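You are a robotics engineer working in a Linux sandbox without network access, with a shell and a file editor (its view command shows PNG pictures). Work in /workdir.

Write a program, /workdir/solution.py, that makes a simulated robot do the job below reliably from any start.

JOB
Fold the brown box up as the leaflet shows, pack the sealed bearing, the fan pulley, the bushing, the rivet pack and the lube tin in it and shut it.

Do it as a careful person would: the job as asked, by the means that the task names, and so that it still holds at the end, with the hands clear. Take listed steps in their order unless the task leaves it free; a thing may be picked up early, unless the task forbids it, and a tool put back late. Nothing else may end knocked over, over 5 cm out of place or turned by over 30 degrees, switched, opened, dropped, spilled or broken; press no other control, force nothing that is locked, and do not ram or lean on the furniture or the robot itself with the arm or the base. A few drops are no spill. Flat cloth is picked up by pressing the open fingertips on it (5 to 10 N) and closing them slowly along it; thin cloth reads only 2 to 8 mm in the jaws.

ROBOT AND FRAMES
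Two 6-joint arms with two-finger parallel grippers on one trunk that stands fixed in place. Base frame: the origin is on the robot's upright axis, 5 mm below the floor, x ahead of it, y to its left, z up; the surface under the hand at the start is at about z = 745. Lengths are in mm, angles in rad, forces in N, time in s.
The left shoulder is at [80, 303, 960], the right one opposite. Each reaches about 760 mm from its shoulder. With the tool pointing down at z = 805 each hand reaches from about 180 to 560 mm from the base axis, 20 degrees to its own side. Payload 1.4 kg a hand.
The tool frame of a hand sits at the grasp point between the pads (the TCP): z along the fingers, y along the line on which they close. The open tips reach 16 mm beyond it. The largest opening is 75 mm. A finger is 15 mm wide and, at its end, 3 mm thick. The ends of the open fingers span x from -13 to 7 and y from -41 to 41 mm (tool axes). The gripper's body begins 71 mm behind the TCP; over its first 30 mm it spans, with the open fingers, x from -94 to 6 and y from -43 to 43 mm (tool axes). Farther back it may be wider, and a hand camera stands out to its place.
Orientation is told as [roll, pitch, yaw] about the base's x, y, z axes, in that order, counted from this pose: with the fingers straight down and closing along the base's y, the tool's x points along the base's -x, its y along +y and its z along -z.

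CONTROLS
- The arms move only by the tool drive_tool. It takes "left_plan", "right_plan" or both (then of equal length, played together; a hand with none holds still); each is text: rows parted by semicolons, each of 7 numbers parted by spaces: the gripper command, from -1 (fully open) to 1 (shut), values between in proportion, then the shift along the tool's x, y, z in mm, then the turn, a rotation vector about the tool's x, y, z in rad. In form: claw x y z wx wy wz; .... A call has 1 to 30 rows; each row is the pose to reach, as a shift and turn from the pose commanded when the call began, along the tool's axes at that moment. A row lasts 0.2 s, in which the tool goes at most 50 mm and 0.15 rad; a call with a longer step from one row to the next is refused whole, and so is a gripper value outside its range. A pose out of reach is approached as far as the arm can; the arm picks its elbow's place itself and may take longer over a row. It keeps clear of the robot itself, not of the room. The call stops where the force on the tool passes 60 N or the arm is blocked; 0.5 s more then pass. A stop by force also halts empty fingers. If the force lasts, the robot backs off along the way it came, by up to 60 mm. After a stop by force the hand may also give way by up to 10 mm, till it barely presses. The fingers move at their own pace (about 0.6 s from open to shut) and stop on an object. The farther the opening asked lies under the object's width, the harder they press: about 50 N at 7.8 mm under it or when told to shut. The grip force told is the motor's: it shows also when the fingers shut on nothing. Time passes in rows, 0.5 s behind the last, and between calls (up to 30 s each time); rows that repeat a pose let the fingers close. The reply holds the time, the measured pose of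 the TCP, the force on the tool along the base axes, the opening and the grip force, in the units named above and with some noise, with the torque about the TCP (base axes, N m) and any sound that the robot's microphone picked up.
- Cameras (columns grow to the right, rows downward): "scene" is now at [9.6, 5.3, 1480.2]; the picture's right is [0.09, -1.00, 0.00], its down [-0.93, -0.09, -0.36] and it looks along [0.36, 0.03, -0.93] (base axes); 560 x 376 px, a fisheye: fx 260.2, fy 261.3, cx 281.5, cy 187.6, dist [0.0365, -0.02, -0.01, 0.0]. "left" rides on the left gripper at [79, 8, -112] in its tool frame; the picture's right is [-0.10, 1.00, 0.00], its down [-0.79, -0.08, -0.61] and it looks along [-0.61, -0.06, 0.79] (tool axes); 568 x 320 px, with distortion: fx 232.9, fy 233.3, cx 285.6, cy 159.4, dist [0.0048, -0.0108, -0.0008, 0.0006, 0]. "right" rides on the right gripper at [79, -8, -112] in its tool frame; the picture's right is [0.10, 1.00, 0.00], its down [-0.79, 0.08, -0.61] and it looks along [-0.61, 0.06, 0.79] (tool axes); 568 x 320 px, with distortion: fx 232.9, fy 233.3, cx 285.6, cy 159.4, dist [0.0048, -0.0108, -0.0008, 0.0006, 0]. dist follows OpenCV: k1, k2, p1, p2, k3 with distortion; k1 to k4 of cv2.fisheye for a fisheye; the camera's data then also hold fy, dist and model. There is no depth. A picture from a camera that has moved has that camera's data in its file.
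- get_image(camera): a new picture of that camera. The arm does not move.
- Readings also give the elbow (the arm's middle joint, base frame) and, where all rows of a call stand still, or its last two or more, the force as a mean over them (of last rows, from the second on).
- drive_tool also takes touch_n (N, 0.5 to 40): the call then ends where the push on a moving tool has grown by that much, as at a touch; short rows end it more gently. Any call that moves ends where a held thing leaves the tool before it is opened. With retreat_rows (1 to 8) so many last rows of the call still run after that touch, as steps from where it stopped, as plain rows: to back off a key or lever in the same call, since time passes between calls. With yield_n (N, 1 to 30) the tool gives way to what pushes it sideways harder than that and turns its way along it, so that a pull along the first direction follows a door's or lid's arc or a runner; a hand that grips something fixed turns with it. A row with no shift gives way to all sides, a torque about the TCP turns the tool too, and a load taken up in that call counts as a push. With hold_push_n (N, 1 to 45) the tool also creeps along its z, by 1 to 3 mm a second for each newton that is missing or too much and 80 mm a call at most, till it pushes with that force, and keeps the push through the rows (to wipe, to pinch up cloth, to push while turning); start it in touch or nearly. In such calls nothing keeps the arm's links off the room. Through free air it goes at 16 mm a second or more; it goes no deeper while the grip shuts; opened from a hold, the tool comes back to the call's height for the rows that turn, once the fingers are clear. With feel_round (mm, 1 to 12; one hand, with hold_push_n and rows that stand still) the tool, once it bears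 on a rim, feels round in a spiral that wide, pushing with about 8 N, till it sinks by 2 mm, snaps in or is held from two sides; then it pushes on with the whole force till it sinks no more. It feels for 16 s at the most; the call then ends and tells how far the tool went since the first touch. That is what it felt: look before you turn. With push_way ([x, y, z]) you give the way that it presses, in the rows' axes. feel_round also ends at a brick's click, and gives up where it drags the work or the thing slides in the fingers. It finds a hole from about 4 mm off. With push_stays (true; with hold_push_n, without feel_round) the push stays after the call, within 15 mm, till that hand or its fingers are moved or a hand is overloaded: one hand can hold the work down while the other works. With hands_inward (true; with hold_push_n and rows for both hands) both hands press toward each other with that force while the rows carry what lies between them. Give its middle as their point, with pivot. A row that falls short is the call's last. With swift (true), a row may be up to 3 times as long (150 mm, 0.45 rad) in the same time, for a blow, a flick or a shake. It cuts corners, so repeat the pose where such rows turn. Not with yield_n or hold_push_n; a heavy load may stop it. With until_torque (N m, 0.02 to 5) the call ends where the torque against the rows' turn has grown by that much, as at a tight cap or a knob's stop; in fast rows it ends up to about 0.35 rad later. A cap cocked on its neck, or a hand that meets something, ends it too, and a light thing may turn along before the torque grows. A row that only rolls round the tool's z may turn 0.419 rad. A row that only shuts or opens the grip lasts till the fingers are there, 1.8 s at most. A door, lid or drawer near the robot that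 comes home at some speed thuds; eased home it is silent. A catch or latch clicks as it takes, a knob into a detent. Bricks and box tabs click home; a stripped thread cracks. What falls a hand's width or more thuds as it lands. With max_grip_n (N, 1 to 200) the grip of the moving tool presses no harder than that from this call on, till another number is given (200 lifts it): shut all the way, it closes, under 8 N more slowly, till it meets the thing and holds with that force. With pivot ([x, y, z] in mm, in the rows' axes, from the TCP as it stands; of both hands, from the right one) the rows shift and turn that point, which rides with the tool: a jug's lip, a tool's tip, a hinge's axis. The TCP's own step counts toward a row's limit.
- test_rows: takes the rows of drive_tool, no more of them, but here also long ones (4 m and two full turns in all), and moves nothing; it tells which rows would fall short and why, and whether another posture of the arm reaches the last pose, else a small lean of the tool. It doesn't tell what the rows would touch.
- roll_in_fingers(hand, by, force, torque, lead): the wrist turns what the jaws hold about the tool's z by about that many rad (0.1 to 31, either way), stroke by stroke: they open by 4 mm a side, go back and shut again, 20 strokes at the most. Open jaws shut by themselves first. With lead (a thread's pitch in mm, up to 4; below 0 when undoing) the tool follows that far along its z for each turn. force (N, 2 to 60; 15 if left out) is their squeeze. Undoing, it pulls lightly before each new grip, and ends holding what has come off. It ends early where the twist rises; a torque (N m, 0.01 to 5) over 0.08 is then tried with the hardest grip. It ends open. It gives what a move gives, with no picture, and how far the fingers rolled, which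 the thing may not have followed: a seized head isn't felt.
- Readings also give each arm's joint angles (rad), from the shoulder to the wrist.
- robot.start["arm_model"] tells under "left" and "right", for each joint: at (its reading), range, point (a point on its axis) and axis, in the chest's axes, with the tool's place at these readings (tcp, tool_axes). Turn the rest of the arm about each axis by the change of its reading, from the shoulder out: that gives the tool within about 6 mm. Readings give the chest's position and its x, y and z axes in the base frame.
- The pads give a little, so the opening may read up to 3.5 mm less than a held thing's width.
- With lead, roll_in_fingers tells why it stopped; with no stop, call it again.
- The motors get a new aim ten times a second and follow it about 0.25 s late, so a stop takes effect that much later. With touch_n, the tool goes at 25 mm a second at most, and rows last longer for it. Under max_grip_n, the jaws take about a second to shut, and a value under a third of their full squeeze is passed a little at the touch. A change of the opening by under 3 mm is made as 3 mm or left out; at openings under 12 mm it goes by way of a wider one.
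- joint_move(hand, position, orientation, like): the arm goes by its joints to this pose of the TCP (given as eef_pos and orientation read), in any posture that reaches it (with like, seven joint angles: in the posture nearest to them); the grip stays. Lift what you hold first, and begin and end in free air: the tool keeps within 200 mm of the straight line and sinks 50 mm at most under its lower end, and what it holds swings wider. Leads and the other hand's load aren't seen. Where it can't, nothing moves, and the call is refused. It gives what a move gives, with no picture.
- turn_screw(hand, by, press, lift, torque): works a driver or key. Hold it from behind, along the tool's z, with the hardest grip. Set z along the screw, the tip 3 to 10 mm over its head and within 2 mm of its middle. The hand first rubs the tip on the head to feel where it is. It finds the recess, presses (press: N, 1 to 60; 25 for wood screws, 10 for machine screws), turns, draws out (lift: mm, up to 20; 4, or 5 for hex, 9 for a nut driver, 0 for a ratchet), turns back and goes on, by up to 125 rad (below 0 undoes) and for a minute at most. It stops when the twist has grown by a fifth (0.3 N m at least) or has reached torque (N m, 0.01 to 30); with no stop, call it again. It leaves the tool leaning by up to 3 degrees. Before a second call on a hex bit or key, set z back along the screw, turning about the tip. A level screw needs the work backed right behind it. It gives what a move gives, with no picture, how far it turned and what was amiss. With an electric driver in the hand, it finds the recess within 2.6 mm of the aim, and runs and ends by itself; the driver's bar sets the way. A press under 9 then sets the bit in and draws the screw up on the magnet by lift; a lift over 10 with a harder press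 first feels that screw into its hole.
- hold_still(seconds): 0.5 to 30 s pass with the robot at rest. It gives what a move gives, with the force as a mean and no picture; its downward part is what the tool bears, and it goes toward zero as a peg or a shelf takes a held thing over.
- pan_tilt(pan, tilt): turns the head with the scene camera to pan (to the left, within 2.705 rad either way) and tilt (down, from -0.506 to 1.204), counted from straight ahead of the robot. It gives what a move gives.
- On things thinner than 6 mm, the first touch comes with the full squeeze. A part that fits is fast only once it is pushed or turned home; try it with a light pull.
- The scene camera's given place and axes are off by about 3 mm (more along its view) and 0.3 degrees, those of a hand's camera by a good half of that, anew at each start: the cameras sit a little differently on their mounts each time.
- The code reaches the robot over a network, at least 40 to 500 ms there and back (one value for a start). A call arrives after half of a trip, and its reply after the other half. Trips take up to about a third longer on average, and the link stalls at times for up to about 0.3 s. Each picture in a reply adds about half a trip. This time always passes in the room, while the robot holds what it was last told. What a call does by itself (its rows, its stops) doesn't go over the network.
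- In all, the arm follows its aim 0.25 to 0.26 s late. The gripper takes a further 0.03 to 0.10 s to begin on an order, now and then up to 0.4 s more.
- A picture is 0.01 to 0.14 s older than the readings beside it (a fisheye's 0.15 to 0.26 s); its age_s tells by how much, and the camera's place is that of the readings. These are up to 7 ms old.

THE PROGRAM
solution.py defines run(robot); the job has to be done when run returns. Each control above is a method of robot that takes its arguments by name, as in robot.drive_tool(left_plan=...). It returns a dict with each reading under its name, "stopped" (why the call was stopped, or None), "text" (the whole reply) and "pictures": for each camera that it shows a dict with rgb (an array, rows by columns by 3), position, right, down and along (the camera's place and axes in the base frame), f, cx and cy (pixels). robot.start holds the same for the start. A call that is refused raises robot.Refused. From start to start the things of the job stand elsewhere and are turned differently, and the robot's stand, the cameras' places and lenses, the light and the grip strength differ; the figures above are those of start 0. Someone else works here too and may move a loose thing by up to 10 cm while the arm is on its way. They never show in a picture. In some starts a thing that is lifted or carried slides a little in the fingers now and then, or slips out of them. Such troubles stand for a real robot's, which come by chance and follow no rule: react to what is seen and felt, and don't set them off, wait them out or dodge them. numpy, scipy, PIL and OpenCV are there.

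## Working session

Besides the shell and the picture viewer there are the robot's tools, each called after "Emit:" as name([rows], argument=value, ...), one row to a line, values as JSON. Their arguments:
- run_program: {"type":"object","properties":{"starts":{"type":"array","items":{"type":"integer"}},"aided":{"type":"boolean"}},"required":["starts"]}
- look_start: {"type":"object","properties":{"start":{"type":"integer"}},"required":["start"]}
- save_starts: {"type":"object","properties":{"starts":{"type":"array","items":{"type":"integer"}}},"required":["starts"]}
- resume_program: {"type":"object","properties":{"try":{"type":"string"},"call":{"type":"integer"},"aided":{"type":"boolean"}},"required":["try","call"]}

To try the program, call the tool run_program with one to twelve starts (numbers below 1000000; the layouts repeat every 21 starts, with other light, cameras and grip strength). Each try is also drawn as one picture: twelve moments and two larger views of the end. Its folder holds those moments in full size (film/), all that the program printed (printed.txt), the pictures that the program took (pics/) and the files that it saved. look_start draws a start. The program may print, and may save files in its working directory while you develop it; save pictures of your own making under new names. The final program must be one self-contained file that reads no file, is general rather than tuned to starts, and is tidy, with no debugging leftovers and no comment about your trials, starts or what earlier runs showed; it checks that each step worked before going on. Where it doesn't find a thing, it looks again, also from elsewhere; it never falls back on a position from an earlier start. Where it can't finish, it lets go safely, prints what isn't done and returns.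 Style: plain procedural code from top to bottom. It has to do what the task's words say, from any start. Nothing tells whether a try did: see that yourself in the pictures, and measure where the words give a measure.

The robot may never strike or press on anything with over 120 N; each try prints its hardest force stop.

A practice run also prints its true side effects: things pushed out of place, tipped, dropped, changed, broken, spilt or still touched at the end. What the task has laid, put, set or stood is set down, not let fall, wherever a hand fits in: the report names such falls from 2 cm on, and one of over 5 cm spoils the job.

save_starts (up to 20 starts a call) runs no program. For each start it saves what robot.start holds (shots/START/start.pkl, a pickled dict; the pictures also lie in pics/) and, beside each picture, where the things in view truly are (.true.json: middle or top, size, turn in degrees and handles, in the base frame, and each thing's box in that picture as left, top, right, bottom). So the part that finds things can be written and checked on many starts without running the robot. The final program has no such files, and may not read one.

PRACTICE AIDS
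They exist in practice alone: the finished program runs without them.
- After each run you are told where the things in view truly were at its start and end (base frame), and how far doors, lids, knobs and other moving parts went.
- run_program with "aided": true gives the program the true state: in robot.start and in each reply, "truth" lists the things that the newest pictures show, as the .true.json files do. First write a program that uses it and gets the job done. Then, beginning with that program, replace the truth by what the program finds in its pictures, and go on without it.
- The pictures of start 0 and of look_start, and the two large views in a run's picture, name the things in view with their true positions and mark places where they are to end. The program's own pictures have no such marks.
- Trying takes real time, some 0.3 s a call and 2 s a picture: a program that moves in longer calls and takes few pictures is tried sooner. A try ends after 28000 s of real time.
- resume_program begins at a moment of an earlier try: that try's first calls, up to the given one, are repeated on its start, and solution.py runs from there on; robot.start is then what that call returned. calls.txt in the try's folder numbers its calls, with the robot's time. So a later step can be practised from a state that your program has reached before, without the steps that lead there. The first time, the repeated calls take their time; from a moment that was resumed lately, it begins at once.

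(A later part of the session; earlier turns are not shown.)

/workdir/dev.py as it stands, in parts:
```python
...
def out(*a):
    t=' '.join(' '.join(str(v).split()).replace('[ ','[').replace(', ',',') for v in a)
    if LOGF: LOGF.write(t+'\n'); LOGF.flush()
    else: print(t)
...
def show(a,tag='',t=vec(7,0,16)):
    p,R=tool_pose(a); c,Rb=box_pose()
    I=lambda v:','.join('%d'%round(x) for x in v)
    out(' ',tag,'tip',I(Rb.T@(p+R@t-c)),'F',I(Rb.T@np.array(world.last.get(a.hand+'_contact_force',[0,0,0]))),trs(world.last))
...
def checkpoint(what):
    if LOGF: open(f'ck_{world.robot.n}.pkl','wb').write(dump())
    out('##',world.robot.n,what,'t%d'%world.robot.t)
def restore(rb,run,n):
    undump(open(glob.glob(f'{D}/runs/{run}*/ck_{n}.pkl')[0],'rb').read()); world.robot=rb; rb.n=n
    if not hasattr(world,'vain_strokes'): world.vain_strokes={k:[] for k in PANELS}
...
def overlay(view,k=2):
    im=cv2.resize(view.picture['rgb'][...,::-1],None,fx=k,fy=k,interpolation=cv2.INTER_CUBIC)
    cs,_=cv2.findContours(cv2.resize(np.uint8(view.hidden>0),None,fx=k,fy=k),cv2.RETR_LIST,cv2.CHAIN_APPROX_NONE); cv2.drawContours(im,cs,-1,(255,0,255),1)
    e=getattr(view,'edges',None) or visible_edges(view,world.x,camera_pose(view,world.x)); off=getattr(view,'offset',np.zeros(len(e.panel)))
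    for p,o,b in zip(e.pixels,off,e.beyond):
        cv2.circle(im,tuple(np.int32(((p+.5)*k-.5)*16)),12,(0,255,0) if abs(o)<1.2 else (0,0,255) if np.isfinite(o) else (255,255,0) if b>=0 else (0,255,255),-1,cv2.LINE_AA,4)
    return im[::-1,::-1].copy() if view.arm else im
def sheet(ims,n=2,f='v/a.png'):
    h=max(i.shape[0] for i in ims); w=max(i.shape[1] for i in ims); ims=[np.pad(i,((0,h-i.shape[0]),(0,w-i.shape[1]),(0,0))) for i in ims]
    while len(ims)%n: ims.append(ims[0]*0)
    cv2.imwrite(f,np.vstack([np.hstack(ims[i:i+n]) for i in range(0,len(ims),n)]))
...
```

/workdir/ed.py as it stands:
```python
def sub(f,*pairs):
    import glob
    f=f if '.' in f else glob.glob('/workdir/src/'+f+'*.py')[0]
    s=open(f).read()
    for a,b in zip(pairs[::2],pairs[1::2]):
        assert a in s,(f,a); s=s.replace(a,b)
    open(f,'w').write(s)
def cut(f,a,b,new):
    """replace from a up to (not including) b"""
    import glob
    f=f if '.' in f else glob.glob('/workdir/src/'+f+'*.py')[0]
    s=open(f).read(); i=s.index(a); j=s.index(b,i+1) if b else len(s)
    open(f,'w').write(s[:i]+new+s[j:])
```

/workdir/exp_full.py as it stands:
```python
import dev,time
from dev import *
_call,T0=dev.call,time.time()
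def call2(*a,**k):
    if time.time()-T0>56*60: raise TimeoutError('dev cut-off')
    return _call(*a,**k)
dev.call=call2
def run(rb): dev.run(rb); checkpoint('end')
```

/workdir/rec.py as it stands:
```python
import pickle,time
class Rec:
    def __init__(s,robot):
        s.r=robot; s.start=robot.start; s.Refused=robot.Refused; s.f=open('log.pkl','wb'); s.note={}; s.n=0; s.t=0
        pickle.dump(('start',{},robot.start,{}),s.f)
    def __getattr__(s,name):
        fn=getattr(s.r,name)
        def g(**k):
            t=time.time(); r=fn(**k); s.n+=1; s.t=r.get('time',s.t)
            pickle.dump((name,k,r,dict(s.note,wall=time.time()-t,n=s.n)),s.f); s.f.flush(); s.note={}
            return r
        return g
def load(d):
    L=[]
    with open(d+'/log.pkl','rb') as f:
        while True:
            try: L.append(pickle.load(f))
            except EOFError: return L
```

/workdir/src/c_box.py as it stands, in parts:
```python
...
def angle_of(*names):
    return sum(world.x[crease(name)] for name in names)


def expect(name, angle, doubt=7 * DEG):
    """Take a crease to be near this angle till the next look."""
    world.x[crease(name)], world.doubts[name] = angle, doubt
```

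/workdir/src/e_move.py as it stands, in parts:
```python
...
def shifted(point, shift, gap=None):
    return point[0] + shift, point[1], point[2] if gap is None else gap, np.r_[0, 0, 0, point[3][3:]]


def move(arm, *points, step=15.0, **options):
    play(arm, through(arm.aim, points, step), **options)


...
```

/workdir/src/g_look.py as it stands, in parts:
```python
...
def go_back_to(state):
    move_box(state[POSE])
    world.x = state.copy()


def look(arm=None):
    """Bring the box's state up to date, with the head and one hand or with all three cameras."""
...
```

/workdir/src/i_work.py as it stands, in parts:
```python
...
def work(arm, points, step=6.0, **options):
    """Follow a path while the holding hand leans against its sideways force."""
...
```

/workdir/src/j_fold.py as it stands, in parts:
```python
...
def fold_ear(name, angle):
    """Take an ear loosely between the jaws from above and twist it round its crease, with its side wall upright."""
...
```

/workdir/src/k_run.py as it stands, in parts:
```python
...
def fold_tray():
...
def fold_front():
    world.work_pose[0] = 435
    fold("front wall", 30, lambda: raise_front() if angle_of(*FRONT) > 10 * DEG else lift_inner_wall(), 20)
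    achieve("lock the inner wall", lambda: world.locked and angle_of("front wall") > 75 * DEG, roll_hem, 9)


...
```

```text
truly, at the start (base frame, mm): brown box middle [455.0, -88.0, 734.0], turned -21.0 degrees; sealed bearing middle [279.0, -386.0, 741.0], turned 58.0 degrees; brown box inside top [456.0, -86.0, 736.0], turned -21.0 degrees; fan pulley middle [470.0, -399.0, 743.0], turned 59.0 degrees; bushing middle [198.0, -451.0, 741.0], turned 135.0 degrees; rivet pack middle [345.0, 198.0, 743.0], turned 91.0 degrees; lube tin middle [466.0, 329.0, 742.0], turned 138.0 degrees; brown box inner wall middle [394.0, -246.0, 734.0], turned to 0.0 degrees (shut 90.0, open 0.0); brown box left side middle [338.0, -43.0, 734.0], turned to 0.0 degrees (shut 90.0, open 0.0); brown box left back ear middle [380.0, 65.0, 734.0], turned to 0.0 degrees (shut 90.0, open 0.0); brown box wall top middle [404.0, -221.0, 734.0], turned to -0.0 degrees (shut 90.0, open 0.0); brown box front wall middle [413.0, -196.0, 734.0], turned to -0.0 degrees (shut 90.0, open 0.0); brown box left front ear middle [296.0, -152.0, 734.0], turned to -0.0 degrees (shut 90.0, open 0.0); brown box right front ear middle [530.0, -243.0, 734.0], turned to -0.0 degrees (shut 90.0, open 0.0); brown box left lid wing middle [430.0, 168.0, 734.0], turned to 0.0 degrees (shut 90.0, open 0.0); brown box back wall middle [497.0, 20.0, 734.0], turned to -0.0 degrees (shut 90.0, open 0.0)
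truly, at the end (base frame, mm): brown box middle [393.0, -116.0, 734.0], turned -4.0 degrees; sealed bearing middle [279.0, -386.0, 741.0], turned 58.0 degrees; brown box inside top [393.0, -115.0, 736.0], turned -4.0 degrees; fan pulley middle [470.0, -399.0, 743.0], turned 59.0 degrees; bushing middle [198.0, -451.0, 741.0], turned 135.0 degrees; rivet pack middle [372.0, 421.0, 743.0], turned 118.0 degrees; lube tin middle [466.0, 329.0, 742.0], turned 138.0 degrees; brown box left front ear middle [305.0, -203.0, 766.0], turned to 81.8 degrees (shut 90.0, open 0.0); brown box inner wall middle [381.0, -286.0, 734.0], turned to -0.0 degrees (shut 90.0, open 0.0); brown box wall top middle [383.0, -259.0, 734.0], turned to 0.0 degrees (shut 90.0, open 0.0); brown box left lid wing middle [293.0, 121.0, 734.0], turned to 0.0 degrees (shut 90.0, open 0.0); brown box left side middle [284.0, -109.0, 757.0], turned to 72.3 degrees (shut 90.0, open 0.0); brown box front wall middle [385.0, -232.0, 734.0], turned to 0.2 degrees (shut 90.0, open 0.0); brown box lid flap middle [415.0, 215.0, 734.0], turned to 0.1 degrees (shut 90.0, open 0.0); brown box right front ear middle [463.0, -212.0, 762.0], turned to 84.2 degrees (shut 90.0, open 0.0); brown box lid middle [408.0, 110.0, 734.0], turned to 0.0 degrees (shut 90.0, open 0.0)
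truly, parts that move: brown box inner wall turns from 90 (shut) to 0 (open) degrees: 0 at the start, 0 to 0 on the way, -0 at the end; brown box left side turns from 90 (shut) to 0 (open) degrees: 0 at the start, 0 to 138.8 on the way, 72.3 at the end; brown box left back ear turns from 90 (shut) to 0 (open) degrees: 0 at the start, -8.9 to 128.3 on the way, 74.3 at the end; brown box wall top turns from 90 (shut) to 0 (open) degrees: -0 at the start, -0 to -0 on the way, 0 at the end; brown box front wall turns from 90 (shut) to 0 (open) degrees: -0 at the start, -0 to 0.2 on the way, 0.2 at the end; brown box left front ear turns from 90 (shut) to 0 (open) degrees: -0 at the start, -8.9 to 142 on the way, 81.8 at the end; brown box right front ear turns from 90 (shut) to 0 (open) degrees: -0 at the start, -4.7 to 142.9 on the way, 84.2 at the end; brown box left lid wing turns from 90 (shut) to 0 (open) degrees: 0 at the start, 0 to 0 on the way, 0 at the end
Stopped, could not fold the left back ear. Not done: folding the sides and ears, folding the front wall, folding the back wall and lid, packing the parts, shutting the box.

start 260: the program ran to its end; ended at 2002 s after 846 calls; force stops 0; side effects: none; picture: runs/127_start260/film.png
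truly, at the start (base frame, mm): brown box middle [485.0, -149.0, 738.0], turned -8.0 degrees; sealed bearing middle [476.0, -514.0, 744.0], turned -104.0 degrees; brown box inside top [485.0, -147.0, 740.0], turned -8.0 degrees; fan pulley middle [318.0, -463.0, 748.0], turned 104.0 degrees; bushing middle [304.0, -377.0, 746.0], turned -2.0 degrees; rivet pack middle [443.0, 282.0, 746.0], turned -147.0 degrees; lube tin middle [337.0, 239.0, 747.0], turned 17.0 degrees; brown box left back ear middle [377.0, -16.0, 738.0], turned to 0.0 degrees (shut 90.0, open 0.0); brown box left front ear middle [343.0, -246.0, 738.0], turned to -0.0 degrees (shut 90.0, open 0.0); brown box left lid wing middle [404.0, 95.0, 738.0], turned to 0.0 degrees (shut 90.0, open 0.0); brown box left side middle [360.0, -130.0, 738.0], turned to -0.0 degrees (shut 90.0, open 0.0); brown box inner wall middle [460.0, -317.0, 738.0], turned to 0.0 degrees (shut 90.0, open 0.0); brown box wall top middle [464.0, -290.0, 738.0], turned to 0.0 degrees (shut 90.0, open 0.0); brown box front wall middle [468.0, -263.0, 738.0], turned to -0.0 degrees (shut 90.0, open 0.0); brown box back wall middle [501.0, -34.0, 738.0], turned to -0.0 degrees (shut 90.0, open 0.0); brown box lid middle [518.0, 75.0, 738.0], turned to 0.0 degrees (shut 90.0, open 0.0)
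truly, at the end (base frame, mm): brown box wall top middle [391.0, -203.0, 787.0], turned to 80.3 degrees (shut 90.0, open 0.0); brown box front wall middle [390.0, -206.0, 762.0], turned to 89.5 degrees (shut 90.0, open 0.0); brown box inner wall middle [393.0, -199.0, 764.0], turned to 98.8 degrees (shut 90.0, open 0.0); brown box left side middle [327.0, -84.0, 762.0], turned to 89.6 degrees (shut 90.0, open 0.0); brown box left lid wing middle [334.0, -82.0, 764.0], turned to 94.3 degrees (shut 90.0, open 0.0); brown box lid middle [425.0, -113.0, 783.0], turned to 94.3 degrees (shut 90.0, open 0.0); brown box right side middle [517.0, -155.0, 762.0], turned to 91.6 degrees (shut 90.0, open 0.0); brown box left back ear middle [383.0, -11.0, 762.0], turned to 89.4 degrees (shut 90.0, open 0.0); brown box back wall middle [455.0, -33.0, 762.0], turned to 87.8 degrees (shut 90.0, open 0.0)
truly, parts that move: brown box left back ear turns from 90 (shut) to 0 (open) degrees: 0 at the start, -10.8 to 153 on the way, 89.4 at the end; brown box left front ear turns from 90 (shut) to 0 (open) degrees: -0 at the start, -10.9 to 139.9 on the way, 89.6 at the end; brown box left lid wing turns from 90 (shut) to 0 (open) degrees: 0 at the start, 0 to 159.2 on the way, 94.3 at the end; brown box left side turns from 90 (shut) to 0 (open) degrees: -0 at the start, -0 to 139.7 on the way, 89.6 at the end; brown box inner wall turns from 90 (shut) to 0 (open) degrees: 0 at the start, -0.4 to 123 on the way, 98.8 at the end; brown box wall top turns from 90 (shut) to 0 (open) degrees: 0 at the start, -1.4 to 81.7 on the way, 80.3 at the end; brown box front wall turns from 90 (shut) to 0 (open) degrees: -0 at the start, -0.2 to 90.6 on the way, 89.5 at the end; brown box back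 wall turns from 90 (shut) to 0 (open) degrees: -0 at the start, -0.3 to 90.6 on the way, 87.8 at the end

start 261: the program ran to its end; ended at 1870 s after 856 calls; force stops 0; side effects: none; picture: runs/127_start261/film.png
truly, at the start (base frame, mm): brown box middle [502.0, 87.0, 748.0], turned 45.0 degrees; sealed bearing middle [503.0, -233.0, 754.0], turned -28.0 degrees; brown box inside top [501.0, 88.0, 750.0], turned 45.0 degrees; fan pulley middle [640.0, -154.0, 758.0], turned -83.0 degrees; bushing middle [702.0, -66.0, 756.0], turned 120.0 degrees; rivet pack middle [473.0, 408.0, 757.0], turned 7.0 degrees; lube tin middle [590.0, 513.0, 757.0], turned -16.0 degrees; brown box lid middle [343.0, 248.0, 748.0], turned to -0.0 degrees (shut 90.0, open 0.0); brown box right lid wing middle [423.0, 332.0, 748.0], turned to 0.0 degrees (shut 90.0, open 0.0); brown box lid flap middle [268.0, 324.0, 748.0], turned to 0.0 degrees (shut 90.0, open 0.0); brown box back wall middle [421.0, 170.0, 748.0], turned to -0.0 degrees (shut 90.0, open 0.0); brown box left lid wing middle [258.0, 169.0, 748.0], turned to 0.0 degrees (shut 90.0, open 0.0); brown box right back ear middle [510.0, 257.0, 748.0], turned to 0.0 degrees (shut 90.0, open 0.0); brown box left back ear middle [332.0, 81.0, 748.0], turned to 0.0 degrees (shut 90.0, open 0.0); brown box right side middle [591.0, 176.0, 748.0], turned to 0.0 degrees (shut 90.0, open 0.0); brown box left side middle [413.0, -1.0, 748.0], turned to 0.0 degrees (shut 90.0, open 0.0)
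truly, at the end (base frame, mm): brown box wall top middle [431.0, -163.0, 797.0], turned to 79.1 degrees (shut 90.0, open 0.0); brown box front wall middle [430.0, -166.0, 773.0], turned to 89.5 degrees (shut 90.0, open 0.0); brown box inner wall middle [431.0, -159.0, 774.0], turned to 99.9 degrees (shut 90.0, open 0.0); brown box lid flap middle [432.0, -155.0, 774.0], turned to 86.4 degrees (shut 90.0, open 0.0); brown box left side middle [346.0, -58.0, 773.0], turned to 90.6 degrees (shut 90.0, open 0.0); brown box left lid wing middle [352.0, -55.0, 776.0], turned to 93.3 degrees (shut 90.0, open 0.0); brown box lid middle [447.0, -69.0, 795.0], turned to 93.4 degrees (shut 90.0, open 0.0); brown box left back ear middle [388.0, 23.0, 772.0], turned to 91.0 degrees (shut 90.0, open 0.0)
truly, parts that move: brown box lid turns from 90 (shut) to 0 (open) degrees: -0 at the start, -0.6 to 93.4 on the way, 93.4 at the end; brown box right lid wing turns from 90 (shut) to 0 (open) degrees: 0 at the start, 0 to 162.7 on the way, 96.7 at the end; brown box lid flap turns from 90 (shut) to 0 (open) degrees: 0 at the start, 0 to 119.4 on the way, 86.4 at the end; brown box back wall turns from 90 (shut) to 0 (open) degrees: -0 at the start, -0.3 to 90.6 on the way, 87.6 at the end; brown box left lid wing turns from 90 (shut) to 0 (open) degrees: 0 at the start, 0 to 157.4 on the way, 93.3 at the end; brown box right back ear turns from 90 (shut) to 0 (open) degrees: 0 at the start, -0.6 to 159.3 on the way, 90.8 at the end; brown box left back ear turns from 90 (shut) to 0 (open) degrees: 0 at the start, -14.6 to 153.8 on the way, 91 at the end; brown box right side turns from 90 (shut) to 0 (open) degrees: 0 at the start, 0 to 134.5 on the way, 89.6 at the end

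start 262: the program ran to its end; ended at 2242 s after 977 calls; force stops 0; side effects: none; picture: runs/127_start262/film.png
truly, at the start (base frame, mm): brown box middle [436.0, -360.0, 749.0], turned -17.0 degrees; sealed bearing middle [453.0, -648.0, 755.0], turned 94.0 degrees; brown box inside top [436.0, -358.0, 751.0], turned -17.0 degrees; fan pulley middle [167.0, -566.0, 759.0], turned 131.0 degrees; rivet pack middle [706.0, -101.0, 758.0], turned 49.0 degrees; lube tin middle [604.0, 75.0, 758.0], turned 180.0 degrees; brown box left side middle [316.0, -322.0, 749.0], turned to 0.0 degrees (shut 90.0, open 0.0); brown box left front ear middle [281.0, -435.0, 749.0], turned to -0.0 degrees (shut 90.0, open 0.0); brown box left back ear middle [350.0, -212.0, 749.0], turned to 0.0 degrees (shut 90.0, open 0.0); brown box front wall middle [401.0, -470.0, 749.0], turned to -0.0 degrees (shut 90.0, open 0.0); brown box wall top middle [393.0, -496.0, 749.0], turned to -0.0 degrees (shut 90.0, open 0.0); brown box back wall middle [470.0, -249.0, 749.0], turned to -0.0 degrees (shut 90.0, open 0.0); brown box inner wall middle [385.0, -522.0, 749.0], turned to 0.0 degrees (shut 90.0, open 0.0); brown box left lid wing middle [393.0, -106.0, 749.0], turned to 0.0 degrees (shut 90.0, open 0.0); brown box right side middle [556.0, -397.0, 749.0], turned to 0.0 degrees (shut 90.0, open 0.0); brown box lid middle [503.0, -144.0, 749.0], turned to 0.0 degrees (shut 90.0, open 0.0)
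truly, at the end (base frame, mm): brown box left side middle [323.0, -223.0, 773.0], turned to 89.8 degrees (shut 90.0, open 0.0); brown box left lid wing middle [332.0, -221.0, 775.0], turned to 98.4 degrees (shut 90.0, open 0.0); brown box wall top middle [393.0, -338.0, 798.0], turned to 79.7 degrees (shut 90.0, open 0.0); brown box front wall middle [392.0, -341.0, 773.0], turned to 89.5 degrees (shut 90.0, open 0.0); brown box inner wall middle [394.0, -335.0, 775.0], turned to 99.3 degrees (shut 90.0, open 0.0); brown box lid flap middle [396.0, -330.0, 771.0], turned to 85.1 degrees (shut 90.0, open 0.0); brown box lid middle [422.0, -247.0, 794.0], turned to 94.6 degrees (shut 90.0, open 0.0); brown box back wall middle [448.0, -166.0, 773.0], turned to 87.6 degrees (shut 90.0, open 0.0); brown box right side middle [516.0, -285.0, 773.0], turned to 90.9 degrees (shut 90.0, open 0.0)
truly, parts that move: brown box left side turns from 90 (shut) to 0 (open) degrees: 0 at the start, 0 to 139.5 on the way, 89.8 at the end; brown box left front ear turns from 90 (shut) to 0 (open) degrees: -0 at the start, -0 to 133.7 on the way, 89.6 at the end; brown box left back ear turns from 90 (shut) to 0 (open) degrees: 0 at the start, -10.5 to 160.7 on the way, 89.4 at the end; brown box front wall turns from 90 (shut) to 0 (open) degrees: -0 at the start, -0.4 to 90.7 on the way, 89.5 at the end; brown box wall top turns from 90 (shut) to 0 (open) degrees: -0 at the start, -2.1 to 81.1 on the way, 79.7 at the end; brown box back wall turns from 90 (shut) to 0 (open) degrees: -0 at the start, -0.5 to 90.5 on the way, 87.6 at the end; brown box inner wall turns from 90 (shut) to 0 (open) degrees: 0 at the start, 0 to 123.3 on the way, 99.3 at the end; brown box left lid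 wing turns from 90 (shut) to 0 (open) degrees: 0 at the start, 0 to 165.2 on the way, 98.4 at the end
pack the bushing: a move was cut short: stopped in row 6 (right hand): the held thing left the tool; the commanded pose is now the measured one

start 263: the program ran to its end; ended at 2064 s after 901 calls; force stops 0; side effects: none; picture: runs/127_start263/film.png
truly, at the start (base frame, mm): brown box middle [486.0, 2.0, 733.0], turned -29.0 degrees; sealed bearing middle [430.0, -250.0, 740.0], turned 78.0 degrees; brown box inside top [486.0, 4.0, 734.0], turned -29.0 degrees; fan pulley middle [700.0, -197.0, 742.0], turned -52.0 degrees; bushing middle [605.0, -289.0, 741.0], turned -5.0 degrees; rivet pack middle [562.0, 475.0, 741.0], turned 5.0 degrees; lube tin middle [412.0, 323.0, 742.0], turned 74.0 degrees; brown box inner wall middle [402.0, -146.0, 733.0], turned to 0.0 degrees (shut 90.0, open 0.0); brown box wall top middle [416.0, -122.0, 733.0], turned to -0.0 degrees (shut 90.0, open 0.0); brown box front wall middle [429.0, -99.0, 733.0], turned to -0.0 degrees (shut 90.0, open 0.0); brown box left front ear middle [319.0, -39.0, 733.0], turned to -0.0 degrees (shut 90.0, open 0.0); brown box left side middle [376.0, 64.0, 733.0], turned to 0.0 degrees (shut 90.0, open 0.0); brown box right front ear middle [538.0, -161.0, 733.0], turned to -0.0 degrees (shut 90.0, open 0.0); brown box left back ear middle [433.0, 164.0, 733.0], turned to 0.0 degrees (shut 90.0, open 0.0); brown box right side middle [595.0, -59.0, 733.0], turned to 0.0 degrees (shut 90.0, open 0.0); brown box back wall middle [542.0, 103.0, 733.0], turned to -0.0 degrees (shut 90.0, open 0.0)
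truly, at the end (base frame, mm): brown box wall top middle [421.0, -213.0, 782.0], turned to 78.9 degrees (shut 90.0, open 0.0); brown box front wall middle [420.0, -216.0, 757.0], turned to 89.5 degrees (shut 90.0, open 0.0); brown box inner wall middle [423.0, -209.0, 759.0], turned to 100.1 degrees (shut 90.0, open 0.0); brown box left side middle [354.0, -96.0, 757.0], turned to 90.1 degrees (shut 90.0, open 0.0); brown box left lid wing middle [361.0, -94.0, 759.0], turned to 96.0 degrees (shut 90.0, open 0.0); brown box lid middle [452.0, -122.0, 778.0], turned to 94.6 degrees (shut 90.0, open 0.0); brown box left back ear middle [408.0, -21.0, 757.0], turned to 89.4 degrees (shut 90.0, open 0.0); brown box right side middle [546.0, -161.0, 757.0], turned to 90.4 degrees (shut 90.0, open 0.0); brown box back wall middle [479.0, -41.0, 757.0], turned to 87.5 degrees (shut 90.0, open 0.0)
truly, parts that move: brown box inner wall turns from 90 (shut) to 0 (open) degrees: 0 at the start, -0.4 to 122 on the way, 100.1 at the end; brown box wall top turns from 90 (shut) to 0 (open) degrees: -0 at the start, -0.1 to 80.5 on the way, 78.9 at the end; brown box front wall turns from 90 (shut) to 0 (open) degrees: -0 at the start, -0.9 to 90.6 on the way, 89.5 at the end; brown box left front ear turns from 90 (shut) to 0 (open) degrees: -0 at the start, -25.8 to 141.1 on the way, 89.6 at the end; brown box left side turns from 90 (shut) to 0 (open) degrees: 0 at the start, 0 to 145.4 on the way, 90.1 at the end; brown box right front ear turns from 90 (shut) to 0 (open) degrees: -0 at the start, -7.6 to 144.7 on the way, 89.6 at the end; brown box left back ear turns from 90 (shut) to 0 (open) degrees: 0 at the start, -25.8 to 150.6 on the way, 89.4 at the end; brown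 box right side turns from 90 (shut) to 0 (open) degrees: 0 at the start, 0 to 138.2 on the way, 90.4 at the end
```

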